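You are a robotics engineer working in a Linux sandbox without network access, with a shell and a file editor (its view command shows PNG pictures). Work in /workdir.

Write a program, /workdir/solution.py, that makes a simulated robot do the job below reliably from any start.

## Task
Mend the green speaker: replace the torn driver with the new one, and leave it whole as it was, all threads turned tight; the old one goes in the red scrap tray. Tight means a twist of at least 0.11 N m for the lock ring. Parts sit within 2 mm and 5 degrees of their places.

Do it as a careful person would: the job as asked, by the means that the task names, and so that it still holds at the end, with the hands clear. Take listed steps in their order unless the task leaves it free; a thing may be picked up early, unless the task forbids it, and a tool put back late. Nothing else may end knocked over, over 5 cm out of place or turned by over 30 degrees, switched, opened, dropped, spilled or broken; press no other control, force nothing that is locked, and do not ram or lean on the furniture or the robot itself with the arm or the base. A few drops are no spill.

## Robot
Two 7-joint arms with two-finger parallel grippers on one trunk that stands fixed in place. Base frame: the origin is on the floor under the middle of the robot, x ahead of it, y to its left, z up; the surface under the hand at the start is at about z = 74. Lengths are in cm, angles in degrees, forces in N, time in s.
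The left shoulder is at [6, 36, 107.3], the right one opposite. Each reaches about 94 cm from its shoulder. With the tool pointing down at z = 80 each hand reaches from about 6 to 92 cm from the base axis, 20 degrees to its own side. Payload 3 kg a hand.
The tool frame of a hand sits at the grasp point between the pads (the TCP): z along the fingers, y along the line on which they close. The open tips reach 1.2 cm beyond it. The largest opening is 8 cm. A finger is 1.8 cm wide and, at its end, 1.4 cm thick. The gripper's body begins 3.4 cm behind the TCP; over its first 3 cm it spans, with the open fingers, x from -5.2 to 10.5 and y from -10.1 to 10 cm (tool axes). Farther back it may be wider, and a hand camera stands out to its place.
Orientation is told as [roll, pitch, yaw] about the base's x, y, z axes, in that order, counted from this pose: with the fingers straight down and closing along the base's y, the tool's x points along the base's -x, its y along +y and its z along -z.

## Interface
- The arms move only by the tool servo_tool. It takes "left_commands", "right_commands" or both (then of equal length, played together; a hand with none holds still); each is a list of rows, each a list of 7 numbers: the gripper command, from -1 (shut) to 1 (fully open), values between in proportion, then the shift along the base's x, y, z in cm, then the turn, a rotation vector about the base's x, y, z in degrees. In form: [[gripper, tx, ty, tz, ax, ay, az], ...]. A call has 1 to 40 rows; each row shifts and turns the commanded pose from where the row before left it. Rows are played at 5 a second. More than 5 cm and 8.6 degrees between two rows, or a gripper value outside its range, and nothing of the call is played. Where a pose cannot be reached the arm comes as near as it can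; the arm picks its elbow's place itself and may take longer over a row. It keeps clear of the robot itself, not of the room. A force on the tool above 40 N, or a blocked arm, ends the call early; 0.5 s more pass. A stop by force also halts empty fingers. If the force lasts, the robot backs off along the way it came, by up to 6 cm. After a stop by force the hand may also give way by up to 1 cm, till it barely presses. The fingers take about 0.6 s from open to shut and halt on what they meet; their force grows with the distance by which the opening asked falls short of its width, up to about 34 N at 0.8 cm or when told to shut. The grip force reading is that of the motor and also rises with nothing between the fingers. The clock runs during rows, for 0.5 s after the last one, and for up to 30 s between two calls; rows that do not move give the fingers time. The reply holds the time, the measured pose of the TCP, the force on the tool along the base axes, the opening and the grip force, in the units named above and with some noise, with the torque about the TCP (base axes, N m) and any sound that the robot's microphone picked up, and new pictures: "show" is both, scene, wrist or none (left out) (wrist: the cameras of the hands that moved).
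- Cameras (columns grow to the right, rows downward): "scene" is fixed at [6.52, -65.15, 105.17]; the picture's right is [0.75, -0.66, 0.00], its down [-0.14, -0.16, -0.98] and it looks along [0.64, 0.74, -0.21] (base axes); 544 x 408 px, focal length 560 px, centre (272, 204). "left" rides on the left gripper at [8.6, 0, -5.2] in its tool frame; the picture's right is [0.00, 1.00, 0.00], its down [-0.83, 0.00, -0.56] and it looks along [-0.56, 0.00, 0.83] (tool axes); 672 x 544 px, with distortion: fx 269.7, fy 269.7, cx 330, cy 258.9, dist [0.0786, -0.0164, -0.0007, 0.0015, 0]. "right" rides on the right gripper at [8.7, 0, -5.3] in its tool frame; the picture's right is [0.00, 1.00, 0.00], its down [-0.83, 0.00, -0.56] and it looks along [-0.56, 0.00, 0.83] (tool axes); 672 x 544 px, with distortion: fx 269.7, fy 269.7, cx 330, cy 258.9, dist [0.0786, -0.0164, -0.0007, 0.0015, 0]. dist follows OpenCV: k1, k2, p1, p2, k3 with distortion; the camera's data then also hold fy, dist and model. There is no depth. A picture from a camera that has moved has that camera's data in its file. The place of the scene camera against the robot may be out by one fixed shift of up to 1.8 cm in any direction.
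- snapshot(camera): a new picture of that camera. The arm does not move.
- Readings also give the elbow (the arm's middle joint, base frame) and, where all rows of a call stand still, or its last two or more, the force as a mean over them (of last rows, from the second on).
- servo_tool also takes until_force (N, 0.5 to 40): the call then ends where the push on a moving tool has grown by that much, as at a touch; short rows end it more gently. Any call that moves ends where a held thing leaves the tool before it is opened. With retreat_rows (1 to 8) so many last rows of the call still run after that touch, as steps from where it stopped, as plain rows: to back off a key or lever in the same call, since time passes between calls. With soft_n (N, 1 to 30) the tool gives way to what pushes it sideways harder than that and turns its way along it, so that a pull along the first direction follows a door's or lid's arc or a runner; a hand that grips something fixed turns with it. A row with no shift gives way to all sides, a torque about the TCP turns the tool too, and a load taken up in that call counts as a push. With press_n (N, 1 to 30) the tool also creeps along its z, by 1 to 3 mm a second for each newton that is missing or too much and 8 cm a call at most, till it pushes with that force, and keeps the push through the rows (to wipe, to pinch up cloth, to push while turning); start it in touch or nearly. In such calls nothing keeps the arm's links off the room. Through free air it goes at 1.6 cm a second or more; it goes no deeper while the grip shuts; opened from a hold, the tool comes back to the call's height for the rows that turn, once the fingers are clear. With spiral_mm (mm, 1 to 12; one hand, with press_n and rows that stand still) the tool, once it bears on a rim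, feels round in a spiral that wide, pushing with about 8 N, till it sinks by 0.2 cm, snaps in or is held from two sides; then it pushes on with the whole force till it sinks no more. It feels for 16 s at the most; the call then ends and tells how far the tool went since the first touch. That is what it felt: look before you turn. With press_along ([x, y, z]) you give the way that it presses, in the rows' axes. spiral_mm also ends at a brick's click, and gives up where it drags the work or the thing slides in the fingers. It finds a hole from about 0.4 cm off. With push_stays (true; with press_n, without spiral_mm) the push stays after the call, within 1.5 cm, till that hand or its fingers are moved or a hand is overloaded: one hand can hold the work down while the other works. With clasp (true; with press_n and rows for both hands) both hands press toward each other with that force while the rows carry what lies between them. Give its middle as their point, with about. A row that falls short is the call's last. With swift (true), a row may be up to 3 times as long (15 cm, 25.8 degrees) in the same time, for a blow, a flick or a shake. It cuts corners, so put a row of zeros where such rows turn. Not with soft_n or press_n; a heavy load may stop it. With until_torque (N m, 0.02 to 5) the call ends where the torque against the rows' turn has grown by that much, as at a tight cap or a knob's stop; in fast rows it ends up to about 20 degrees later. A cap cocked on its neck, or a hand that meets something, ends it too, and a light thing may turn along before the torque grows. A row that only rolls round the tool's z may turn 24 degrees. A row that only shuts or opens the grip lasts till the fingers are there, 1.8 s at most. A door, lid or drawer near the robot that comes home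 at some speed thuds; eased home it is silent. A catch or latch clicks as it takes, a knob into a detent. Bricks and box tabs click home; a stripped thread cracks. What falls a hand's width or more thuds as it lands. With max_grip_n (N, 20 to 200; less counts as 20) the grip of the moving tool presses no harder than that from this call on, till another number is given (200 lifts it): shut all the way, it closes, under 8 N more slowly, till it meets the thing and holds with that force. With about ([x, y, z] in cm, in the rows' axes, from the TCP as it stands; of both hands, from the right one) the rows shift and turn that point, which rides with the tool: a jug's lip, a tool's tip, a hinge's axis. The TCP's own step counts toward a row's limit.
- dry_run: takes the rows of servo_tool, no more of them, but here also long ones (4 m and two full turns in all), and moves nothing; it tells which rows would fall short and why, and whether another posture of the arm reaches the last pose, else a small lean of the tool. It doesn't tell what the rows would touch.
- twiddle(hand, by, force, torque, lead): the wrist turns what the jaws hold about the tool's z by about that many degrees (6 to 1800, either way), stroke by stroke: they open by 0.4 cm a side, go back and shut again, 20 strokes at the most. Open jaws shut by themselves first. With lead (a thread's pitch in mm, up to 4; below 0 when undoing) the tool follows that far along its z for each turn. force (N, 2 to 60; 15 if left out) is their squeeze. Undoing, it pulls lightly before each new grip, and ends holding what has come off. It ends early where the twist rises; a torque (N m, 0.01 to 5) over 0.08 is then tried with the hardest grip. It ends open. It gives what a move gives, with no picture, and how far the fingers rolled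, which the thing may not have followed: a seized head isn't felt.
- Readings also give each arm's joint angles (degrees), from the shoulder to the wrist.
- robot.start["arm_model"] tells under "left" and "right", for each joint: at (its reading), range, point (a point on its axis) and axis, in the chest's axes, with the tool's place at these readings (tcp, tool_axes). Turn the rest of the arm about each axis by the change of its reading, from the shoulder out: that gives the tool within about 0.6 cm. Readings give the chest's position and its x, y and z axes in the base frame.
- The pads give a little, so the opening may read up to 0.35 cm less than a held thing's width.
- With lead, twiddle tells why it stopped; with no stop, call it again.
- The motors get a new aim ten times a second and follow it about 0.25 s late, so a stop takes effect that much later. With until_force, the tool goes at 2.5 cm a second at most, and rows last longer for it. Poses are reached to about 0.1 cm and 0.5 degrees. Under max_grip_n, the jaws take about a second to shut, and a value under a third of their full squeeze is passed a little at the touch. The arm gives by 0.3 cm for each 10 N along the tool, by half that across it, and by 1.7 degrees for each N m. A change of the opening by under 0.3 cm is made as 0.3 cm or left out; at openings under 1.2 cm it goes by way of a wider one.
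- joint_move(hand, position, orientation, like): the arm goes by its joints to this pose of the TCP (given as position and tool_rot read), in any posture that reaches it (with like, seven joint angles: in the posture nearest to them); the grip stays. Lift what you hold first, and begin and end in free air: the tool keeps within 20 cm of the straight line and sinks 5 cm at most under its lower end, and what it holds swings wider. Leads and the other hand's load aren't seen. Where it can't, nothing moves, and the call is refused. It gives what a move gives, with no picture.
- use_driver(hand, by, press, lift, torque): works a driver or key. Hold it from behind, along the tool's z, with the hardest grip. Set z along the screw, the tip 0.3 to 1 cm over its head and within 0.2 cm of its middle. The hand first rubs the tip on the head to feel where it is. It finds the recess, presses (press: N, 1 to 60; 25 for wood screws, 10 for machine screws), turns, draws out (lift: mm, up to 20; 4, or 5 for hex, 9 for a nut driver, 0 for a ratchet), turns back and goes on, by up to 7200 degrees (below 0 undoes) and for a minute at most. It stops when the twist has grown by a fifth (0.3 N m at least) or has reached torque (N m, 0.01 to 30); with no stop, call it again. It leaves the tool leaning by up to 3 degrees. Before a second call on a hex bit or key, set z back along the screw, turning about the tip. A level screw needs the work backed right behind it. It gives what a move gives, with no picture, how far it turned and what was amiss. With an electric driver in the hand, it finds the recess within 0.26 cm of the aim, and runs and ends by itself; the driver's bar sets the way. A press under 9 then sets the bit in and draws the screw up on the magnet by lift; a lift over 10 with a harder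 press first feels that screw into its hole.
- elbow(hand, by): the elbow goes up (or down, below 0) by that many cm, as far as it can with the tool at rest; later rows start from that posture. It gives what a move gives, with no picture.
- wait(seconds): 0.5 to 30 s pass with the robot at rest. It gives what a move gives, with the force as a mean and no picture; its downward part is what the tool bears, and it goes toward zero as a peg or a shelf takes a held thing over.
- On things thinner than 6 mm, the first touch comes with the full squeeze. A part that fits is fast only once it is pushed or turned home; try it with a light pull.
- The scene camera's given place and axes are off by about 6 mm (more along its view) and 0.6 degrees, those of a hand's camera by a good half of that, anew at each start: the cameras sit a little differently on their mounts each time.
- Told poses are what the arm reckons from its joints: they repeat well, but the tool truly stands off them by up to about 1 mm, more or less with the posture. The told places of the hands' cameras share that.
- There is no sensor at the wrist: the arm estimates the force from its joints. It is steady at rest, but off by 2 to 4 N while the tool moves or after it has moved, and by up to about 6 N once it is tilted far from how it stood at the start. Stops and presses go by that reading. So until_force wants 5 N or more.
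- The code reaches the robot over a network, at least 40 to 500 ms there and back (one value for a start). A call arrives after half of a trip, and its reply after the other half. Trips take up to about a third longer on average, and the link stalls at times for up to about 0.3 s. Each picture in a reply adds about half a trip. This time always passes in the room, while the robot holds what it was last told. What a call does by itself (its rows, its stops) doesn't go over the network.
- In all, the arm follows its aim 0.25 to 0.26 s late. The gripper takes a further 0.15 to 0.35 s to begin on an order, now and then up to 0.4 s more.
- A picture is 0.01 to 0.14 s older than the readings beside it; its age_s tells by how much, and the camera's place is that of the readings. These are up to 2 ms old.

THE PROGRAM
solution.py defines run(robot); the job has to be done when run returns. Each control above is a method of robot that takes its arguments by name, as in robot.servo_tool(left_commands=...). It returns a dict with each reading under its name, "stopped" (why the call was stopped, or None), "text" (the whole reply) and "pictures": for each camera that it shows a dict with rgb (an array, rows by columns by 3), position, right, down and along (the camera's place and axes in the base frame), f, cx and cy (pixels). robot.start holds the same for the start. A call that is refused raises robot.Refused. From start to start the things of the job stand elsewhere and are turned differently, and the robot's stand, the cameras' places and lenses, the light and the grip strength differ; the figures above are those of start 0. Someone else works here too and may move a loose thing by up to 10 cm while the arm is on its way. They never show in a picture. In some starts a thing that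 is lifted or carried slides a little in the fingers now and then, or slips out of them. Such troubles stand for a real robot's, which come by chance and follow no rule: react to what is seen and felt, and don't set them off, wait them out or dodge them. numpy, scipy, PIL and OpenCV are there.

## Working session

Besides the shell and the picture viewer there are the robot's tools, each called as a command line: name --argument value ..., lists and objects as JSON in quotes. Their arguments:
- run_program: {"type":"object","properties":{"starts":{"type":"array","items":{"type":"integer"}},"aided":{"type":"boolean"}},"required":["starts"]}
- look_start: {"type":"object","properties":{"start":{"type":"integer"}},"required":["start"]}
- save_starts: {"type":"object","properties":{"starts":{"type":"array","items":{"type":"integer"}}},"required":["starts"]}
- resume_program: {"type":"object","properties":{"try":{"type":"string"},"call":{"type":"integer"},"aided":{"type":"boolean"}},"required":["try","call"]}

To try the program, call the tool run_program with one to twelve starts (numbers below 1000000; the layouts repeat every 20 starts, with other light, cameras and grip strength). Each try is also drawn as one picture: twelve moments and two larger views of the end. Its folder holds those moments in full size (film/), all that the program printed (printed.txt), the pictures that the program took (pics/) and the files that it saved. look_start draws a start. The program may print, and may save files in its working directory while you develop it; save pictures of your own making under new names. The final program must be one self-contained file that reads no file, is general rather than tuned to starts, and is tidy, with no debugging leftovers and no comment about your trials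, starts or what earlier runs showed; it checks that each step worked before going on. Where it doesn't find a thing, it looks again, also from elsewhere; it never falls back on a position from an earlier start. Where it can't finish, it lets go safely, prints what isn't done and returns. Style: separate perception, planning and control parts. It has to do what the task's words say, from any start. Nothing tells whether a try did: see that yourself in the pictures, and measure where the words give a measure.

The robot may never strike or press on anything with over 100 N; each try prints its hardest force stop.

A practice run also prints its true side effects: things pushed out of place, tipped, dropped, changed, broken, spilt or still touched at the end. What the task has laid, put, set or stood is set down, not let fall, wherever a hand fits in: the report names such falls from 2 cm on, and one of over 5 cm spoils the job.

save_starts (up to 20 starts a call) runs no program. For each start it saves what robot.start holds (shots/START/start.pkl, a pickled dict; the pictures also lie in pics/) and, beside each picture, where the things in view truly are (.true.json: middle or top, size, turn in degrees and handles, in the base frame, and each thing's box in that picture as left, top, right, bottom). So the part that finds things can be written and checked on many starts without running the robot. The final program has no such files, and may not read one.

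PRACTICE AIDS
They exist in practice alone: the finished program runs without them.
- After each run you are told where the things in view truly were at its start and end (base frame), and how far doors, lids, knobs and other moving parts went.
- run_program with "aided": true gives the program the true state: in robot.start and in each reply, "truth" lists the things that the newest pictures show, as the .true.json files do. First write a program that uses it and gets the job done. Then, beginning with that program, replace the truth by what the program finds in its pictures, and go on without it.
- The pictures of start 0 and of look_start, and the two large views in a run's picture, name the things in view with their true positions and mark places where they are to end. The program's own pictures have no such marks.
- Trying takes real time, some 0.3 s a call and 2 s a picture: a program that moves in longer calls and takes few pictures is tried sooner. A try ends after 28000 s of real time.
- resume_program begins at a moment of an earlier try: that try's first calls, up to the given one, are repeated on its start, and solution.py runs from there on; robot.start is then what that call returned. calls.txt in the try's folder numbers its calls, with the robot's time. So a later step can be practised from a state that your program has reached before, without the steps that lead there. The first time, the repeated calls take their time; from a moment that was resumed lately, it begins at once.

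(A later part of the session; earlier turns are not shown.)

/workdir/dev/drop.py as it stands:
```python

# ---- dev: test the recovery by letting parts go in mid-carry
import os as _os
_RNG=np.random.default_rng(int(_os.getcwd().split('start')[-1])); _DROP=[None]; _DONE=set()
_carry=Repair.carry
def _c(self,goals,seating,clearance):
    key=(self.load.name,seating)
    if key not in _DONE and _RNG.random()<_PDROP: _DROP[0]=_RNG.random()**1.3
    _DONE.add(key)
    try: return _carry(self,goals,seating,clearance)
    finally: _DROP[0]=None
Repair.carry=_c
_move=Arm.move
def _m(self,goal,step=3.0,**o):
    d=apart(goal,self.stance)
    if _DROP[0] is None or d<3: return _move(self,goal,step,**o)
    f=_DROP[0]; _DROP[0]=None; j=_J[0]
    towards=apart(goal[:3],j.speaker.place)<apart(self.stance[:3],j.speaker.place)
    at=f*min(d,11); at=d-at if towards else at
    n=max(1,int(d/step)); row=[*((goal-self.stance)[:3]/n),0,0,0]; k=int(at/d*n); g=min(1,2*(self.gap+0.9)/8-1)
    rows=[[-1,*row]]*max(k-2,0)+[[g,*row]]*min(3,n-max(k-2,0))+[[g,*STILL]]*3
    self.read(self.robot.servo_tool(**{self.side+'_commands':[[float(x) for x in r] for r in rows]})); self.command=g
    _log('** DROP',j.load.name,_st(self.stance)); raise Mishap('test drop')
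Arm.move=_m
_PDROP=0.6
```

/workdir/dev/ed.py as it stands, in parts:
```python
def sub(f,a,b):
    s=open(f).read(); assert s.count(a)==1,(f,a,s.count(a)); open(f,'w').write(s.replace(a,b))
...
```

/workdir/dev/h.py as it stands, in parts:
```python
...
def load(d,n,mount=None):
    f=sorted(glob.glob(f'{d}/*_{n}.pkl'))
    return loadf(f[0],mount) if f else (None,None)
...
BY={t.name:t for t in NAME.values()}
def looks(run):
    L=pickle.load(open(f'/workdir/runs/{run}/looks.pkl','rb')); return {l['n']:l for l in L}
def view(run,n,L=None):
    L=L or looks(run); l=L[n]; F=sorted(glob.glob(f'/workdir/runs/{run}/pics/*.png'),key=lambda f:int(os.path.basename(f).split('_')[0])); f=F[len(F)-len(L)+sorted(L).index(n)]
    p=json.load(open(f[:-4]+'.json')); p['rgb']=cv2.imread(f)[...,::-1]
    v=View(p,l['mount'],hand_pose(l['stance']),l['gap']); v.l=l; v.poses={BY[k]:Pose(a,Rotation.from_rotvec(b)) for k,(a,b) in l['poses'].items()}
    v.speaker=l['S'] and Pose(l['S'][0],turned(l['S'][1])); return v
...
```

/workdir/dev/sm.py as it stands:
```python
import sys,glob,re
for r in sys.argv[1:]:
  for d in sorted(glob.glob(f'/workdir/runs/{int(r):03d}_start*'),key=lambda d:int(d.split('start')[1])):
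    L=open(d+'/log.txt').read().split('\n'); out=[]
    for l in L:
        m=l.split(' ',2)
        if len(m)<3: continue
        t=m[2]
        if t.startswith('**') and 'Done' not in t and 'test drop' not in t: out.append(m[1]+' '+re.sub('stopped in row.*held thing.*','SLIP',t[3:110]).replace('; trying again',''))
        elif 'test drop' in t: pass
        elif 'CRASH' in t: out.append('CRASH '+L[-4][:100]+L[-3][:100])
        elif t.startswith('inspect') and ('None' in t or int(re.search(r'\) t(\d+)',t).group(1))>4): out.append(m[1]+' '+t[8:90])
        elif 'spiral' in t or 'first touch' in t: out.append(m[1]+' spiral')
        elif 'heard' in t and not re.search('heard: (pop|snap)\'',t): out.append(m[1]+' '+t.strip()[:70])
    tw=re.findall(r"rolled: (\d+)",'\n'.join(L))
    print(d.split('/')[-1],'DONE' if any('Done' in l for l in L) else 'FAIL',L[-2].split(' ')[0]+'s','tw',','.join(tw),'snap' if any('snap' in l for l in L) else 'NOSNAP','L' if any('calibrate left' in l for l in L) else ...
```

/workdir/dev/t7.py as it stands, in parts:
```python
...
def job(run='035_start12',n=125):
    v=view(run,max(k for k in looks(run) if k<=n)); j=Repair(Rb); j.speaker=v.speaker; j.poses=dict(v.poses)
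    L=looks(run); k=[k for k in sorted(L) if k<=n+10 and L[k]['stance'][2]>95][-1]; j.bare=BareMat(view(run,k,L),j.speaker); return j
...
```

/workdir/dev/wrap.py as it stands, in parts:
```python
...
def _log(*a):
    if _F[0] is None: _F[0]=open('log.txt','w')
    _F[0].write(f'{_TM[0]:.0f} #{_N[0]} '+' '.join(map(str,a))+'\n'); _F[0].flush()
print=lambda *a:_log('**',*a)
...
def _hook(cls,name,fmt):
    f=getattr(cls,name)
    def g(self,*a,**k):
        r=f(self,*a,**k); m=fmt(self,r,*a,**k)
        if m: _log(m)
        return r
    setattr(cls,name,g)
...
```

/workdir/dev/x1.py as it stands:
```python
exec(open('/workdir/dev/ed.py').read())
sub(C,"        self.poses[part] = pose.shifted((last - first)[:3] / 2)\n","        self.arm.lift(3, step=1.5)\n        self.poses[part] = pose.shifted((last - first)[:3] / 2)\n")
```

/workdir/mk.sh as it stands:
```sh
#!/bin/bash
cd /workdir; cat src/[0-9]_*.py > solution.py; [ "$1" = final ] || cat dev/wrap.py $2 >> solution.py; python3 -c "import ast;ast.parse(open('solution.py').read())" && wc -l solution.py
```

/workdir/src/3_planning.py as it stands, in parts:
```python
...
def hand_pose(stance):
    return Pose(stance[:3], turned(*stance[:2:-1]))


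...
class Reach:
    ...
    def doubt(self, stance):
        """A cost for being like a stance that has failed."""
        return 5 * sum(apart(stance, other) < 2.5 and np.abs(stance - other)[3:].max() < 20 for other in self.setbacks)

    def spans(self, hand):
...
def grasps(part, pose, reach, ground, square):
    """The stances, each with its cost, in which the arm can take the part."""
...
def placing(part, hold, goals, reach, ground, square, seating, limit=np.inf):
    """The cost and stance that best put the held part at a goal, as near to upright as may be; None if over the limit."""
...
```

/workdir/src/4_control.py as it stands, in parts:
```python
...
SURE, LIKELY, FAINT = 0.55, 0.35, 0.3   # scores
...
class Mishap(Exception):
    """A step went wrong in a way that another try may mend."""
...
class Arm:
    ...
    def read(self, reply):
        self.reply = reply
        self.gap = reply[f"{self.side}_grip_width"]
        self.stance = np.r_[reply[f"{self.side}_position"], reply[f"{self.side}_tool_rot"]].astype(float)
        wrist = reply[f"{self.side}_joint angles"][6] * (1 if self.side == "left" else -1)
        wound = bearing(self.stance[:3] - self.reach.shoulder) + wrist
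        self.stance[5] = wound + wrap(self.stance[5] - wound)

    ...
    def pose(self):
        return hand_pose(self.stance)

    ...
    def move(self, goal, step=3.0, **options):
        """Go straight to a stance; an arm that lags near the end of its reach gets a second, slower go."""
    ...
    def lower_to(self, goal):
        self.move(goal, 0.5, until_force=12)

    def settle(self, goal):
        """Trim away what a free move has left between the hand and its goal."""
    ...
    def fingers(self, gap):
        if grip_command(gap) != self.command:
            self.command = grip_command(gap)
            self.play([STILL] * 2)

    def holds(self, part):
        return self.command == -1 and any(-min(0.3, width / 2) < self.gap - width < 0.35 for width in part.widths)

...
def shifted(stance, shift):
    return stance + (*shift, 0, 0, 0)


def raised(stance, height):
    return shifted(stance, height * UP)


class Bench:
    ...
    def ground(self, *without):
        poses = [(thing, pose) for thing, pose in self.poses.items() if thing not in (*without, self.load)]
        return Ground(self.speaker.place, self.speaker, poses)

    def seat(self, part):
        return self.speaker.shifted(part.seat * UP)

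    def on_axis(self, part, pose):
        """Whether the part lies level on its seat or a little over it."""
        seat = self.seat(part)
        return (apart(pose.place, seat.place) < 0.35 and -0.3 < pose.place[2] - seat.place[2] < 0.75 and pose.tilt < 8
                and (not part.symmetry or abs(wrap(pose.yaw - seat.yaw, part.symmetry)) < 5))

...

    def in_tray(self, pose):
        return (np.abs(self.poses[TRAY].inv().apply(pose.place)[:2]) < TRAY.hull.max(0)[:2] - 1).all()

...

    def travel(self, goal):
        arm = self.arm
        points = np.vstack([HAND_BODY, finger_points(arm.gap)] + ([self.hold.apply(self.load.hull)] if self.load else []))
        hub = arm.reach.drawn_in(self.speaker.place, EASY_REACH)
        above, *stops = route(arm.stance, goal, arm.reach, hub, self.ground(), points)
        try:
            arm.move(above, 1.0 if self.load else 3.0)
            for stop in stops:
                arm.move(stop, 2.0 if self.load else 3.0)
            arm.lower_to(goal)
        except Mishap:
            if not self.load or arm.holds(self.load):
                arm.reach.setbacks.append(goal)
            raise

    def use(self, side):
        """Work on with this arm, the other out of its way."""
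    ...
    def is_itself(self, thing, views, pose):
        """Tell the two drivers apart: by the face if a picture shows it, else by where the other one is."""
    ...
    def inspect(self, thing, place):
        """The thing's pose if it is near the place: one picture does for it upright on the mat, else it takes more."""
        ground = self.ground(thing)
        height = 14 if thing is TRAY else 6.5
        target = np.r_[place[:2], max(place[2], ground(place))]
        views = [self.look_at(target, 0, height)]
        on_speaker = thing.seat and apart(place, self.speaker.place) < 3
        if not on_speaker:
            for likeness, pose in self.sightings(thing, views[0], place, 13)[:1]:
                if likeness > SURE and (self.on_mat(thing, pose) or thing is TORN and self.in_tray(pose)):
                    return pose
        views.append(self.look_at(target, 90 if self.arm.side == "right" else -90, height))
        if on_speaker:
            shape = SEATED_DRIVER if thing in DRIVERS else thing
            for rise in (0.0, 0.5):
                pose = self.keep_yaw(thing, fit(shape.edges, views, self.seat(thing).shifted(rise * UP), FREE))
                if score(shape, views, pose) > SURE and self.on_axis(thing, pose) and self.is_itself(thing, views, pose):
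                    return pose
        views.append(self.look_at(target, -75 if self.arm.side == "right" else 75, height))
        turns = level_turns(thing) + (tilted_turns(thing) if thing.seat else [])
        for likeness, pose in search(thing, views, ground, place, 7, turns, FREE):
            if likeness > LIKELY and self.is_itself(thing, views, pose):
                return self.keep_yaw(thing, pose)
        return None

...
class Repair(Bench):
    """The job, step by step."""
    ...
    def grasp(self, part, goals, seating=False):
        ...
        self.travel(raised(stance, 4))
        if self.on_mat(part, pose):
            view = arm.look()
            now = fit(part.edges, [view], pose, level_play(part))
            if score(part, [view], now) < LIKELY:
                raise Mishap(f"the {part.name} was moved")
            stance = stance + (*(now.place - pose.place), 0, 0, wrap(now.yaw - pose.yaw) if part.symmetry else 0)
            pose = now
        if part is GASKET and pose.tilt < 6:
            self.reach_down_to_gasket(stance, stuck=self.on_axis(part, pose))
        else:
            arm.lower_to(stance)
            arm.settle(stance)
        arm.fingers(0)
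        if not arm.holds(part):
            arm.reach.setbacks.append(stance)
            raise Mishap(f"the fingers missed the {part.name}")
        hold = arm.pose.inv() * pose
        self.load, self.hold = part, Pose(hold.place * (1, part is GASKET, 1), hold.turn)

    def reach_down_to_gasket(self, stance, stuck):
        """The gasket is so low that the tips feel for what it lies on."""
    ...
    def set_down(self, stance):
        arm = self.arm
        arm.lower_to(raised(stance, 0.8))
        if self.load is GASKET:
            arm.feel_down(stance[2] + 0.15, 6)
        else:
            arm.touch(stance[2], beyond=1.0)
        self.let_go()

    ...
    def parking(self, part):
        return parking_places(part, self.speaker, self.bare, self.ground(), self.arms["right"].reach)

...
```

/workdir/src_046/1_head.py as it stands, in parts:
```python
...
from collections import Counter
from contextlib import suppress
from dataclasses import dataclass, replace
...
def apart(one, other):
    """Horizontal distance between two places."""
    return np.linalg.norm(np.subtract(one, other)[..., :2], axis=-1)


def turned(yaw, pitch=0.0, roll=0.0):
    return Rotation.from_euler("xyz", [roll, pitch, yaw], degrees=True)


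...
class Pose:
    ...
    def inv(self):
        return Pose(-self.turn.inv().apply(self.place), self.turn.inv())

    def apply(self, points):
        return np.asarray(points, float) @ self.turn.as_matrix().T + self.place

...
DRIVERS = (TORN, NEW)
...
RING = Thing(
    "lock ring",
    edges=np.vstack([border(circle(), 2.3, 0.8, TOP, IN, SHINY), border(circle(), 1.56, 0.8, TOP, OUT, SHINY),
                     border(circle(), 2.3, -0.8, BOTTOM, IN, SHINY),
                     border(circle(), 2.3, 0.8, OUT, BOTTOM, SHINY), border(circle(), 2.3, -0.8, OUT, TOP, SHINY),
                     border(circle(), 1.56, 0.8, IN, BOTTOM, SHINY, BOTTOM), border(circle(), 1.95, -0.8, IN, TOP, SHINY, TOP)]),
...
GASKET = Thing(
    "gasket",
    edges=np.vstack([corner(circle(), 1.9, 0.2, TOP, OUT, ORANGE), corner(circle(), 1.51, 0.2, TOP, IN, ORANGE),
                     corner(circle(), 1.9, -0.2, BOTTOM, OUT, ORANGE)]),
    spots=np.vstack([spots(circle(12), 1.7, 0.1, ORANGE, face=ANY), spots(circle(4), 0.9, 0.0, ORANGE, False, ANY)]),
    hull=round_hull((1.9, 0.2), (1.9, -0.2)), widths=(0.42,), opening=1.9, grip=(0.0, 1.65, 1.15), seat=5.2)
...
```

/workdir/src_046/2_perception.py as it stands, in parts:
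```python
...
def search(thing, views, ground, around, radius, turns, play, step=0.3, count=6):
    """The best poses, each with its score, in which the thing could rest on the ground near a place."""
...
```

```bash
cd /workdir && cat > dev/t10.py <<'E'
exec(open('/workdir/dev/t7.py').read().split("if __name__")[0])
j=job('047_start106',161); S=j.speaker.place; print(S,j.square)
L=looks('047_start106'); k=[k for k in sorted(L) if k>175][0]; v=view('047_start106',k,L); p=v.poses[RING]; j.poses[RING]=p; print(p.place-S,p.axis)
g=j.ground(RING); goals=j.parking(RING)
for side,arm in j.arms.items():
    for c,st in sorted([o for o in grasps(RING,p,arm.reach,g,j.square) if np.isfinite(o[0])],key=lambda o:o[0]):
        f=placing(RING,hand_pose(st).inv()*p,goals,arm.reach,g,j.square,False)
        if f and f[0]+c<150: print(side,round(c,1),st-(*S,0,0,0),round(f[0],1),f[1]-(*S,0,0,0))
st=np.load('runs/047_start106/stances.npy'); print(st[110:135]-(*S,0,0,0))
E
python3 dev/t10.py
```

```text
[59.55  7.05 74.  ] 0.05661957389078506
[ -4.82 -16.13   2.32] [-0.86 -0.51 -0.  ]
right 5.4 [ -4.97 -16.22   3.     0.   -15.    30.89] 127.7 [-10.48 -10.14   2.14   0.    50.   -14.94]
right 5.6 [ -5.02 -16.25   2.98   0.   -20.    30.89] 124.2 [-10.75 -10.43   2.19   0.    45.   -59.94]
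right 5.9 [ -5.07 -16.28   2.96   0.   -25.    30.89] 104.2 [-10.75 -10.43   2.03   0.    45.   -59.94]
right 6.9 [ -5.16 -16.33   2.89   0.    35.   210.89] 132.9 [-11.3  -10.     2.47   0.   -25.     0.06]
right 7.2 [ -5.21 -16.36   2.86   0.    40.   210.89] 112.9 [-11.3  -10.     2.33   0.   -25.     0.06]
right 7.4 [ -5.24 -16.38   2.82   0.    45.   210.89] 92.9 [-11.3  -10.     2.17   0.   -25.     0.06]
right 7.7 [ -5.28 -16.4    2.77   0.    50.   210.89] 74.9 [-11.3  -10.     2.     0.   -25.     0.06]
right 8.1 [ -5.12 -16.31   2.93   0.   -30.    30.89] 85.2 [-10.52 -10.13   1.86   0.    45.   -14.94]
right 9.9 [ -5.31 -16.42   2.72   0.    55.   210.89] 54.9 [-11.3  -10.     1.82   0.   -25.     0.06]
right 20.3 [ -4.99 -16.18   3.     0.   -15.    15.89] 127.7 [-10.48 -10.14   2.25   0.    50.   -14.94]
right 20.5 [ -4.95 -16.26   3.     0.   -15.    45.89] 127.7 [-10.48 -10.14   2.26   0.    50.   -14.94]
right 20.6 [ -5.05 -16.19   2.98   0.   -20.    15.89] 107.7 [-10.48 -10.14   2.14   0.    50.   -14.94]
right 20.7 [ -4.99 -16.3    2.98   0.   -20.    45.89] 107.7 [-10.48 -10.14   2.14   0.    50.   -14.94]
right 20.8 [ -5.1  -16.21   2.96   0.   -25.    15.89] 104.2 [-10.75 -10.43   2.19   0.    45.   -59.94]
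right 21.0 [ -5.03 -16.34   2.96   0.   -25.    45.89] 104.2 [-10.75 -10.43   2.18   0.    45.   -59.94]
right 22.2 [ -5.25 -16.25   2.86   0.    40.   195.89] 112.9 [-11.3  -10.     2.44   0.   -25.     0.06]
right 22.5 [ -5.3  -16.26   2.82   0.    45.   195.89] 92.9 [-11.3  -10.     2.33   0.   -25.     0.06]
right 22.7 [ -5.33 -16.27   2.77   0.    50.   195.89] 72.9 [-11.3  -10.     2.21   0.   -25.     0.06]
right 23.1 [ -5.16 -16.22   2.93   0.   -30.    15.89] 84.2 [-10.75 -10.43   2.07   0.    45.   -59.94]
right 23.2 [ -5.06 -16.38   2.93   0.   -30.    45.89] 84.2 [-10.75 -10.43   2.06   0.    45.   -59.94]
right 25.0 [ -5.37 -16.28   2.72   0.    55.   195.89] 52.9 [-11.3  -10.     2.1    0.   -25.     0.06]
right 35.5 [ -5.06 -16.13   2.98   0.   -20.     0.89] 107.8 [-10.48 -10.14   2.43   0.    50.   -14.94]
right 35.8 [ -5.12 -16.13   2.96   0.   -25.     0.89] 87.8 [-10.48 -10.14   2.38   0.    50.   -14.94]
right 35.8 [ -4.94 -16.34   2.98   0.   -20.    60.89] 107.8 [-10.48 -10.14   2.44   0.    50.   -14.94]
right 36.0 [ -4.96 -16.39   2.96   0.   -25.    60.89] 87.8 [-10.48 -10.14   2.37   0.    50.   -14.94]
right 37.6 [ -5.31 -16.14   2.82   0.    45.   180.89] 92.9 [-11.3  -10.     2.62   0.   -25.     0.06]
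right 37.8 [ -5.36 -16.14   2.77   0.    50.   180.89] 72.9 [-11.3  -10.     2.56   0.   -25.     0.06]
right 38.0 [ -5.17 -16.13   2.93   0.   -30.     0.89] 67.8 [-10.48 -10.14   2.31   0.    50.   -14.94]
right 38.3 [ -4.99 -16.43   2.93   0.   -30.    60.89] 67.8 [-10.48 -10.14   2.33   0.    50.   -14.94]
right 40.1 [ -5.39 -16.14   2.72   0.    55.   180.89] 52.9 [-11.3  -10.     2.5    0.   -25.     0.06]
left 5.4 [ -4.97 -16.22   3.     0.   -15.    30.89] 127.6 [-8.46 12.    2.14  0.   50.    0.06]
left 5.6 [ -5.02 -16.25   2.98   0.   -20.    30.89] 123.8 [-8.57 12.25  2.19  0.   45.   30.06]
left 5.9 [ -5.07 -16.28   2.96   0.   -25.    30.89] 103.8 [-8.57 12.25  2.03  0.   45.   30.06]
left 6.9 [  -5.16  -16.33    2.89    0.     35.   -149.11] 132.9 [-11.3  -10.     2.47   0.   -25.     0.06]
left 7.2 [  -5.21  -16.36    2.86    0.     40.   -149.11] 112.9 [-11.3  -10.     2.33   0.   -25.     0.06]
left 7.4 [  -5.24  -16.38    2.82    0.     45.   -149.11] 92.9 [-11.3  -10.     2.17   0.   -25.     0.06]
left 7.7 [  -5.28  -16.4     2.77    0.     50.   -149.11] 74.9 [-11.3  -10.     2.     0.   -25.     0.06]
left 8.1 [ -5.12 -16.31   2.93   0.   -30.    30.89] 85.1 [-8.51 12.    1.86  0.   45.    0.06]
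left 9.9 [  -5.31  -16.42    2.72    0.     55.   -149.11] 54.9 [-11.3  -10.     1.82   0.   -25.     0.06]
left 20.3 [ -4.99 -16.18   3.     0.   -15.    15.89] 127.6 [-8.46 12.    2.25  0.   50.    0.06]
left 20.5 [ -4.95 -16.26   3.     0.   -15.    45.89] 127.6 [-8.46 12.    2.26  0.   50.    0.06]
left 20.6 [ -5.05 -16.19   2.98   0.   -20.    15.89] 107.6 [-8.46 12.    2.14  0.   50.    0.06]
left 20.7 [ -4.99 -16.3    2.98   0.   -20.    45.89] 107.6 [-8.46 12.    2.14  0.   50.    0.06]
left 20.8 [ -5.1  -16.21   2.96   0.   -25.    15.89] 103.8 [-8.57 12.25  2.19  0.   45.   30.06]
left 21.0 [ -5.03 -16.34   2.96   0.   -25.    45.89] 103.8 [-8.57 12.25  2.18  0.   45.   30.06]
left 22.1 [  -5.13  -16.45    2.86    0.     40.   -134.11] 112.9 [-11.3  -10.     2.45   0.   -25.     0.06]
left 22.2 [  -5.25  -16.25    2.86    0.     40.   -164.11] 112.9 [-11.3  -10.     2.44   0.   -25.     0.06]
left 22.4 [  -5.16  -16.48    2.82    0.     45.   -134.11] 92.9 [-11.3  -10.     2.32   0.   -25.     0.06]
left 22.5 [  -5.3   -16.26    2.82    0.     45.   -164.11] 92.9 [-11.3  -10.     2.33   0.   -25.     0.06]
left 22.6 [  -5.19  -16.51    2.77    0.     50.   -134.11] 72.9 [-11.3  -10.     2.2    0.   -25.     0.06]
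left 22.7 [  -5.33  -16.27    2.77    0.     50.   -164.11] 72.9 [-11.3  -10.     2.21   0.   -25.     0.06]
left 23.1 [ -5.16 -16.22   2.93   0.   -30.    15.89] 83.8 [-8.57 12.25  2.07  0.   45.   30.06]
left 23.2 [ -5.06 -16.38   2.93   0.   -30.    45.89] 83.8 [-8.57 12.25  2.06  0.   45.   30.06]
left 24.9 [  -5.22  -16.54    2.72    0.     55.   -134.11] 52.9 [-11.3  -10.     2.11   0.   -25.     0.06]
left 25.0 [  -5.37  -16.28    2.72    0.     55.   -164.11] 52.9 [-11.3  -10.     2.1    0.   -25.     0.06]
left 35.5 [ -5.06 -16.13   2.98   0.   -20.     0.89] 107.7 [-8.46 12.    2.43  0.   50.    0.06]
left 35.8 [ -5.12 -16.13   2.96   0.   -25.     0.89] 87.7 [-8.46 12.    2.38  0.   50.    0.06]
left 37.0 [  -5.04  -16.52    2.86    0.     40.   -119.11] 112.9 [-11.3  -10.     2.68   0.   -25.     0.06]
left 37.3 [  -5.06  -16.56    2.82    0.     45.   -119.11] 92.9 [-11.3  -10.     2.62   0.   -25.     0.06]
left 37.5 [  -5.08  -16.6     2.77    0.     50.   -119.11] 72.9 [-11.3  -10.     2.55   0.   -25.     0.06]
left 37.6 [  -5.31  -16.14    2.82    0.     45.   -179.11] 92.9 [-11.3  -10.     2.62   0.   -25.     0.06]
left 37.8 [  -5.36  -16.14    2.77    0.     50.   -179.11] 72.9 [-11.3  -10.     2.56   0.   -25.     0.06]
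left 38.0 [ -5.17 -16.13   2.93   0.   -30.     0.89] 67.7 [-8.46 12.    2.31  0.   50.    0.06]
left 39.8 [  -5.1   -16.63    2.72    0.     55.   -119.11] 52.9 [-11.3  -10.     2.51   0.   -25.     0.06]
left 40.1 [  -5.39  -16.14    2.72    0.     55.   -179.11] 52.9 [-11.3  -10.     2.5    0.   -25.     0.06]
[[ -4.96   0.03  23.96  -0.1   -0.3   -0.1 ]
 [ -4.96   0.02  23.96  -0.1   -0.3   -0.1 ]
 [ -2.2   -1.67  23.95   0.1    0.1   -0.  ]
 [ -2.13  -1.63  23.99   0.2    0.   210.2 ]
 [ -5.39 -16.45  23.93  -0.3    0.   210.6 ]
 [ -5.31 -16.36   7.47   0.    55.1  210.2 ]
 [ -5.32 -16.35   6.79   0.3   54.9  210.6 ]
 [ -5.35 -16.35   6.72   0.3   54.9  210.6 ]
 [ -5.23 -16.4    6.59   0.2   54.9  210.5 ]
 [ -5.24 -16.39   6.6    0.2   54.9  210.6 ]
 [ -5.26 -16.39  10.04   0.3   54.9  210.6 ]
 [ -5.21 -16.36  10.04  -0.1   -0.3  210.6 ]
 [ -2.18  -1.74  10.03   0.1    0.1  210.6 ]
 [ -2.13  -1.74  10.08   0.     0.1   -0.1 ]
 [ -4.86 -16.14   8.8    0.     0.     0.  ]
 [ -4.85 -16.11   8.81  -0.1    0.1    0.  ]
 [ -4.83 -16.08   8.84  -0.1    0.1   90.2 ]
 [ -2.17  -1.61   8.83  -0.1   -0.2   90.  ]
 [ -2.13  -1.61   8.86   0.     0.   -70.9 ]
 [ -4.82 -16.24   8.85   0.1   -0.1  -70.9 ]
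 [ -4.86 -16.09   8.85   0.    -0.1  -71.4 ]
 [ -5.06   0.05  23.91  -0.1    0.3    0.2 ]
 [ -4.97  -0.03  24.03   0.3    0.     0.1 ]
 [ -4.98  -0.02  24.03   0.3    0.     0.1 ]
 [ -2.15  -1.62  24.    -0.4   -0.1    0.1 ]]
```

```bash
cd /workdir && cat dev/ed.py && python3 - <<'E'
exec(open('/workdir/dev/ed.py').read())
sub(H,"from contextlib import suppress","from contextlib import contextmanager, suppress")
sub(L,'''        """A cost for being like a stance that has failed."""
        return 5 * sum(apart(stance, other) < 2.5 and np.abs(stance - other)[3:].max() < 20 for other in self.setbacks)
''','''        """A cost for being like stances that have failed, small for one and steep for more."""
        alike = sum(apart(stance, other) < 2.5 and np.abs(stance - other)[3:].max() < 20 for other in self.setbacks)
        return 5 * alike ** 3
''')
sub(C,'''    def travel(self, goal):
''','''    @contextmanager
    def aiming_at(self, goal):
        """Keep the goal in mind as a setback if the hand does not get there, unless a slip is to blame."""
        try:
            yield
        except Mishap:
            if not self.load or self.arm.holds(self.load):
                self.arm.reach.setbacks.append(goal)
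            raise

    def travel(self, goal):
''')
sub(C,'''        try:
            arm.move(above, 1.0 if self.load else 3.0)
            for stop in stops:
                arm.move(stop, 2.0 if self.load else 3.0)
            arm.lower_to(goal)
        except Mishap:
            if not self.load or arm.holds(self.load):
                arm.reach.setbacks.append(goal)
            raise
''','''        with self.aiming_at(goal):
            arm.move(above, 1.0 if self.load else 3.0)
            for stop in stops:
                arm.move(stop, 2.0 if self.load else 3.0)
            arm.lower_to(goal)
''')
sub(C,'''        if part is GASKET and pose.tilt < 6:
            self.reach_down_to_gasket(stance, stuck=self.on_axis(part, pose))
        else:
            arm.lower_to(stance)
            arm.settle(stance)
        arm.fingers(0)
        if not arm.holds(part):
            arm.reach.setbacks.append(stance)
            raise Mishap(f"the fingers missed the {part.name}")
''','''        with self.aiming_at(stance):
            if part is GASKET and pose.tilt < 6:
                self.reach_down_to_gasket(stance, stuck=self.on_axis(part, pose))
            else:
                arm.lower_to(stance)
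                arm.settle(stance)
            arm.fingers(0)
            if not arm.holds(part):
                raise Mishap(f"the fingers missed the {part.name}")
''')
sub(C,'''        arm.lower_to(raised(stance, 0.8))
        if self.load is GASKET:''','''        with self.aiming_at(stance):
            arm.lower_to(raised(stance, 0.8))
        if self.load is GASKET:''')
sub(C,'''    def in_tray(self, pose):''','''    def sunk(self, thing, pose):
        """Whether a pose is too low to be true: in the table, or in the neck, which looks like a driver when empty."""
        in_neck = thing in DRIVERS and apart(pose.place, self.speaker.place) < 1
        floor = self.seat(thing).place[2] - 0.3 if in_neck else self.speaker.place[2] - 0.6
        return pose.place[2] < floor or pose.apply(thing.hull)[:, 2].min() < self.speaker.place[2] - 0.6

    def in_tray(self, pose):''')
sub(C,'''        floor = self.seat(thing).place[2] - 0.3 if in_neck else self.speaker.place[2] - 0.6
        return pose.place[2] < floor or pose.apply(thing.hull)[:, 2].min() < self.speaker.place[2] - 0.6
''','''        return (in_neck and pose.place[2] < self.seat(thing).place[2] - 0.3
                or pose.apply(thing.hull)[:, 2].min() < self.speaker.place[2] - 0.6)
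''')
sub(C,"if likeness > LIKELY and self.is_itself(thing, views, pose):","if likeness > LIKELY and not self.sunk(thing, pose) and self.is_itself(thing, views, pose):")
E
grep -h "inspect" runs/04[0-7]*/log.txt | grep -v None | python3 -c "
import sys,re,numpy as np
exec(open('/workdir/dev/h.py').read())
lo=[]
for l in sys.stdin:
    m=re.search(r'inspect (.*?) \((.*?)\) t(\d+)',l); th=BY[m.group(1)]; p=np.array(eval(m.group(2))); t=float(m.group(3))
    z=Pose(p,turned(0,t)).apply(th.hull)[:,2].min()
    if z<-0.25: print(round(z,2),l.strip()[:130])
"
```

```text
def sub(f,a,b):
    s=open(f).read(); assert s.count(a)==1,(f,a,s.count(a)); open(f,'w').write(s.replace(a,b))
def between(f,a,b,new):
    s=open(f).read(); assert s.count(a)==1,(f,a,s.count(a)); i=s.index(a); j=s.index(b,i) if b else len(s); open(f,'w').write(s[:i]+new+s[j:])
H,P,L,C=['/workdir/src/%s.py'%k for k in('1_head','2_perception','3_planning','4_control')]
-3.56 1033 #469 inspect lock ring (-16.16,-16.88,-1.17) t120 y-170 s0.41 | true (35.9,111.3,-71.7) t90
```

```bash
cd /workdir && cat > dev/off.py <<'E'

# ---- dev: put the gasket down off centre the first time
import os as _os
_RNG=np.random.default_rng(int(_os.getcwd().split('start')[-1])); _ONCE=[1]
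_ins=Repair.insert
def _i(self,part):
    if part is GASKET and _ONCE and _ONCE.pop():
        a=_RNG.random()*6.283; r=0.15+0.3*_RNG.random(); true=self.speaker
        self.speaker=true.shifted(np.array([r*np.cos(a),r*np.sin(a),0])); _log('** OFFSET',round(r,2),round(np.degrees(a)))
        try: return _ins(self,part)
        finally: self.speaker=true
    return _ins(self,part)
Repair.insert=_i
_hook(Repair,'centre_gasket',lambda s,r:'** centred')
E
./mk.sh dev dev/off.py
```

```text
1508 solution.py
```

run_program --starts '[111,112,113,114]' --aided true

```text
start 111: the program ran to its end; ended at 648 s after 282 calls; force stops 0; side effects: none; picture: runs/048_start111/film.png
truly, at the start (base frame, cm): new driver middle [63.7, -24.8, 75.3], turned 80.0 degrees; green grille middle [64.5, -13.0, 79.0], turned -90.0 degrees; scrap top [72.5, 4.0, 74.4], turned -90.0 degrees; red plug middle [59.0, 11.0, 74.5], turned -180.0 degrees; red audio lead middle [59.0, 26.4, 74.2]; red audio lead middle [63.0, 26.0, 74.2]; red plug middle [63.0, 10.6, 74.5], turned -180.0 degrees; red audio lead middle [55.0, 25.6, 74.2]; red plug middle [55.0, 10.2, 74.5], turned -180.0 degrees; red scrap tray middle [72.5, 4.0, 75.5], turned -90.0 degrees; red plug middle [55.0, 41.0, 74.5], turned 0.0 degrees; red plug middle [63.0, 41.4, 74.5], turned 0.0 degrees; red plug middle [59.0, 41.8, 74.5], turned 0.0 degrees
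truly, at the end (base frame, cm): new driver middle [64.5, -13.0, 77.9], turned 49.0 degrees; green grille middle [64.5, -13.0, 79.0], turned -90.0 degrees; torn driver middle [72.8, 4.0, 75.7], turned -82.0 degrees; scrap top [72.5, 4.0, 74.4], turned -90.0 degrees; slim white plug middle [53.0, 47.0, 74.4], turned -180.0 degrees; red plug middle [55.0, 41.0, 74.5], turned 0.0 degrees; slim white plug middle [57.0, 46.4, 74.4], turned -180.0 degrees; red plug middle [59.0, 41.8, 74.5], turned 0.0 degrees; slim white plug middle [61.0, 46.8, 74.4], turned -180.0 degrees; red plug middle [63.0, 41.4, 74.5], turned 0.0 degrees; red audio lead middle [55.0, 25.6, 74.2]; red audio lead middle [59.0, 26.4, 74.2]

start 112: the program ran to its end; ended at 656 s after 304 calls; force stops 0; side effects: none; picture: runs/048_start112/film.png
truly, at the start (base frame, cm): new driver middle [82.4, -11.8, 75.3], turned 5.0 degrees; green grille middle [74.5, -13.0, 79.0], turned -90.0 degrees; scrap top [82.5, 4.0, 74.4], turned -90.0 degrees; red plug middle [65.0, 10.2, 74.5], turned 180.0 degrees; red plug middle [69.0, 11.0, 74.5], turned 180.0 degrees; red audio lead middle [65.0, 25.6, 74.2]; red plug middle [73.0, 10.6, 74.5], turned 180.0 degrees; red audio lead middle [69.0, 26.4, 74.2]; red audio lead middle [73.0, 26.0, 74.2]; red scrap tray middle [82.5, 4.0, 75.5], turned -90.0 degrees; red plug middle [65.0, 41.0, 74.5], turned 0.0 degrees; red plug middle [69.0, 41.8, 74.5], turned 0.0 degrees; red plug middle [73.0, 41.4, 74.5], turned 0.0 degrees; slim white plug middle [67.0, 46.4, 74.4], turned 180.0 degrees; slim white plug middle [63.0, 47.0, 74.4], turned 180.0 degrees
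truly, at the end (base frame, cm): new driver middle [74.5, -13.0, 77.9], turned -136.0 degrees; green grille middle [74.5, -13.0, 79.0], turned -90.0 degrees; torn driver middle [82.0, 2.7, 75.7], turned -59.0 degrees; scrap top [82.5, 4.0, 74.4], turned -90.0 degrees; slim white plug middle [63.0, 47.0, 74.4], turned 180.0 degrees; red plug middle [65.0, 41.0, 74.5], turned 0.0 degrees; slim white plug middle [67.0, 46.4, 74.4], turned 180.0 degrees; red plug middle [69.0, 41.8, 74.5], turned 0.0 degrees

start 113: the program ran to its end; ended at 585 s after 280 calls; force stops 0; side effects: none; picture: runs/048_start113/film.png
truly, at the start (base frame, cm): new driver middle [77.1, -20.5, 75.3], turned 180.0 degrees; green grille middle [64.5, -8.0, 79.0], turned -90.0 degrees; scrap top [72.5, 9.0, 74.4], turned -90.0 degrees; red plug middle [59.0, 16.0, 74.5], turned 180.0 degrees; red plug middle [63.0, 15.6, 74.5], turned 180.0 degrees; red plug middle [55.0, 15.2, 74.5], turned 180.0 degrees; red audio lead middle [55.0, 30.6, 74.2]; red audio lead middle [59.0, 31.4, 74.2]; red audio lead middle [63.0, 31.0, 74.2]; red scrap tray middle [72.5, 9.0, 75.5], turned -90.0 degrees; red plug middle [55.0, 46.0, 74.5], turned 0.0 degrees; red plug middle [63.0, 46.4, 74.5], turned 0.0 degrees; red plug middle [59.0, 46.8, 74.5], turned 0.0 degrees; slim white plug middle [57.0, 51.4, 74.4], turned 180.0 degrees; slim white plug middle [61.0, 51.8, 74.4], turned 180.0 degrees; slim white plug middle [53.0, 52.0, 74.4], turned 180.0 degrees
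truly, at the end (base frame, cm): orange gasket middle [64.5, -8.0, 79.2], turned -83.0 degrees; green grille middle [64.5, -8.0, 79.0], turned -90.0 degrees; torn driver middle [72.4, 9.2, 75.7], turned -88.0 degrees; scrap top [72.5, 9.0, 74.4], turned -90.0 degrees; slim white plug middle [53.0, 52.0, 74.4], turned 180.0 degrees; red plug middle [55.0, 46.0, 74.5], turned 0.0 degrees; slim white plug middle [57.0, 51.4, 74.4], turned 180.0 degrees; red plug middle [59.0, 46.8, 74.5], turned 0.0 degrees; slim white plug middle [61.0, 51.8, 74.4], turned 180.0 degrees; red plug middle [63.0, 46.4, 74.5], turned 0.0 degrees; red audio lead middle [55.0, 30.6, 74.2]; red audio lead middle [59.0, 31.4, 74.2]; red audio lead middle [63.0, 31.0, 74.2]

start 114: the program ran to its end; ended at 618 s after 279 calls; force stops 0; side effects: none; picture: runs/048_start114/film.png
truly, at the start (base frame, cm): new driver middle [84.8, -3.0, 75.3], turned -139.0 degrees; green grille middle [74.5, -3.0, 79.0], turned -90.0 degrees; scrap top [82.5, 14.0, 74.4], turned -90.0 degrees; red plug middle [65.0, 20.2, 74.5], turned -180.0 degrees; red plug middle [69.0, 21.0, 74.5], turned -180.0 degrees; red audio lead middle [65.0, 35.6, 74.2]; red plug middle [73.0, 20.6, 74.5], turned -180.0 degrees; red audio lead middle [69.0, 36.4, 74.2]; red audio lead middle [73.0, 36.0, 74.2]; red scrap tray middle [82.5, 14.0, 75.5], turned -90.0 degrees; red plug middle [65.0, 51.0, 74.5], turned 0.0 degrees; red plug middle [69.0, 51.8, 74.5], turned 0.0 degrees; red plug middle [73.0, 51.4, 74.5], turned 0.0 degrees; slim white plug middle [63.0, 57.0, 74.4], turned -180.0 degrees; slim white plug middle [67.0, 56.4, 74.4], turned -180.0 degrees
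truly, at the end (base frame, cm): new driver middle [74.6, -3.0, 77.9], turned -19.0 degrees; green grille middle [74.5, -3.0, 79.0], turned -90.0 degrees; torn driver middle [81.4, 16.1, 75.7], turned 47.0 degrees; scrap top [82.5, 14.0, 74.4], turned -90.0 degrees; slim white plug middle [63.0, 57.0, 74.4], turned -180.0 degrees; red plug middle [65.0, 51.0, 74.5], turned 0.0 degrees; red audio lead middle [65.0, 35.6, 74.2]; slim white plug middle [67.0, 56.4, 74.4], turned -180.0 degrees; red plug middle [69.0, 51.8, 74.5], turned 0.0 degrees
```

```bash
cd /workdir && python3 dev/sm.py 48 | sed 's/ | true [^;]*//g'; for s in 111 112 113 114; do echo == $s; grep -A14 OFFSET runs/048_start$s/log.txt | cut -c1-170; done
```

```text
048_start111 DONE 647s tw 834 snap  #106 torn driver: SLIP; #184 OFFSET 0.2 55; #202 gasket (0.19,0.21,5.36) t5 y6 s0.94; #212 centred
048_start112 DONE 656s tw 849 snap  #81 gasket: SLIP; #195 OFFSET 0.4 42; #225 gasket (0.27,0.21,5.36) t6 y-45 s0.98; #236 centred
048_start113 DONE 585s tw 772 snap L #183 OFFSET 0.2 25; #216 centred
048_start114 DONE 618s tw 852 snap L #184 OFFSET 0.19 262; #215 centred
== 111
398 #184 ** OFFSET 0.2 55
404 #187   load (0.05,0.05,6.41) t1 y-1 hold (0.04,-1.63,-1.07) s0.98 | true (0.3,0.2,6.4) t0
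408 #189   touch +0.16 F(-1,-1,2) 
408 #189   inserted (0.00,1.66,6.53)(0,-0,-0)
411 #191   let go (0.08,1.78,6.52)(0,-0,-0)
418 #195   touch +0.27 F(-0,0,2) 
429 #202 inspect gasket (0.19,0.21,5.36) t5 y6 s0.94 | true (0.2,0.2,5.4) t5
448 #212 ** centred
457 #216   touch +0.08 F(0,-0,2) 
466 #222 inspect gasket (0.06,0.03,5.26) t0 y-5 s0.94 | true (0.1,0.1,5.2) t0
470 #224 inspect lock ring (-8.97,-11.05,0.80) t0 y-1 s0.98 | true (-9.0,-11.0,0.8) t0
485 #233   grasp lock ring right (-8.96,-11.09,1.78)(0,0,-0) gap 4.52 hold (-0.04,0.00,-0.98)
492 #237   load (0.10,-0.09,6.82) t1 y-2 hold (-0.00,-0.03,-1.00) s0.99 | true (0.1,0.0,6.8) t1
504 #244   touch -0.10 F(-0,-1,2) 
504 #244   inserted (0.03,0.02,6.29)(-0,0,-0)
== 112
393 #195 ** OFFSET 0.4 42
399 #199   load (-0.01,0.17,6.34) t0 y9 hold (0.02,-1.53,-1.13) s0.97 | true (0.3,0.4,6.4) t0
408 #205   touch +0.03 F(-0,0,-1) 
408 #205   inserted (-0.08,1.48,6.46)(0,0,0)
411 #207   let go (0.21,1.77,6.52)(0,0,0)
418 #211   touch +0.27 F(1,-1,1) 
440 #225 inspect gasket (0.27,0.21,5.36) t6 y-45 s0.98 | true (0.3,0.2,5.4) t5
463 #236 ** centred
476 #242   touch +0.02 F(-2,-1,7) NONE
485 #248 inspect gasket (0.02,0.07,5.16) t0 y-0 s0.93 | true (0.0,0.1,5.2) t0
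490 #251 inspect lock ring (-7.96,-12.91,0.80) t0 y5 s1.00 | true (-7.9,-12.9,0.8) t0
503 #260   grasp lock ring right (-8.02,-12.81,1.82)(-0,0,0) gap 4.51 hold (0.06,-0.00,-1.02)
509 #264   load (0.07,0.08,6.79) t1 y-1 hold (0.15,0.05,-1.06) s0.98 | true (0.0,0.1,6.9) t1
519 #270   touch -0.11 F(1,0,-0) 
519 #270   inserted (-0.19,-0.08,6.35)(0,0,-0)
== 113
367 #183 ** OFFSET 0.2 25
373 #187   load (0.01,-0.08,6.40) t0 y-18 hold (0.02,-1.66,-1.00) s0.98 | true (0.2,0.0,6.5) t0
381 #193   touch +0.10 F(2,-0,1) 
381 #193   inserted (-0.07,1.65,6.39)(0,0,0)
384 #195   let go (0.11,1.77,6.38)(0,0,0)
391 #199   touch +0.18 F(2,0,1) 
400 #206 inspect gasket (0.19,0.17,5.30) t4 y-4 s0.92 | true (0.2,0.2,5.3) t5
415 #216 ** centred
426 #221   touch -0.04 F(0,1,7) NONE
434 #227 inspect gasket (-0.04,-0.00,5.19) t0 y4 s0.99 | true (0.0,0.0,5.2) t0
437 #229 inspect lock ring (-8.93,-11.07,0.80) t0 y3 s1.00 | true (-8.9,-11.1,0.8) t0
445 #234   grasp lock ring right (-8.96,-11.08,1.81)(0,0,0) gap 4.41 hold (0.01,0.00,-1.01)
450 #238   load (0.09,-0.11,6.75) t0 y7 hold (0.11,-0.02,-1.06) s1.00 | true (0.0,-0.1,6.8) t0
456 #240   touch -0.14 F(2,-1,0) 
456 #240   inserted (-0.06,0.07,6.32)(0,0,0)
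== 114
391 #184 ** OFFSET 0.19 262
395 #187   load (-0.17,0.10,6.60) t1 y-1 hold (-0.11,-1.49,-0.96) s0.90 | true (0.0,-0.2,6.5) t0
403 #193   touch +0.28 F(0,1,2) 
403 #193   inserted (0.09,1.57,6.55)(0,-0,0)
406 #195   let go (0.09,1.41,6.57)(0,-0,0)
413 #199   touch +0.29 F(-1,-1,3) 
422 #206 inspect gasket (0.19,-0.18,5.32) t4 y-4 s0.97 | true (0.2,-0.2,5.3) t5
436 #215 ** centred
444 #220   touch +0.03 F(-2,-0,7) NONE
453 #227 inspect gasket (0.02,-0.02,5.21) t1 y2 s1.00 | true (0.0,0.0,5.2) t0
458 #230 inspect lock ring (-7.99,-12.98,0.80) t0 y-1 s1.00 | true (-8.0,-13.0,0.8) t0
471 #239   grasp lock ring right (-7.98,-12.93,1.83)(-0,-0,-0) gap 4.52 hold (-0.02,-0.00,-1.03)
477 #243   load (0.10,0.06,6.84) t1 y0 hold (-0.01,0.03,-1.05) s1.00 | true (0.1,0.1,6.9) t0
482 #245   touch -0.11 F(1,-0,3) 
482 #245   inserted (-0.03,0.00,6.34)(-0,0,0)
```

```bash
cd /workdir && ./mk.sh dev dev/drop.py
```

```text
1519 solution.py
```

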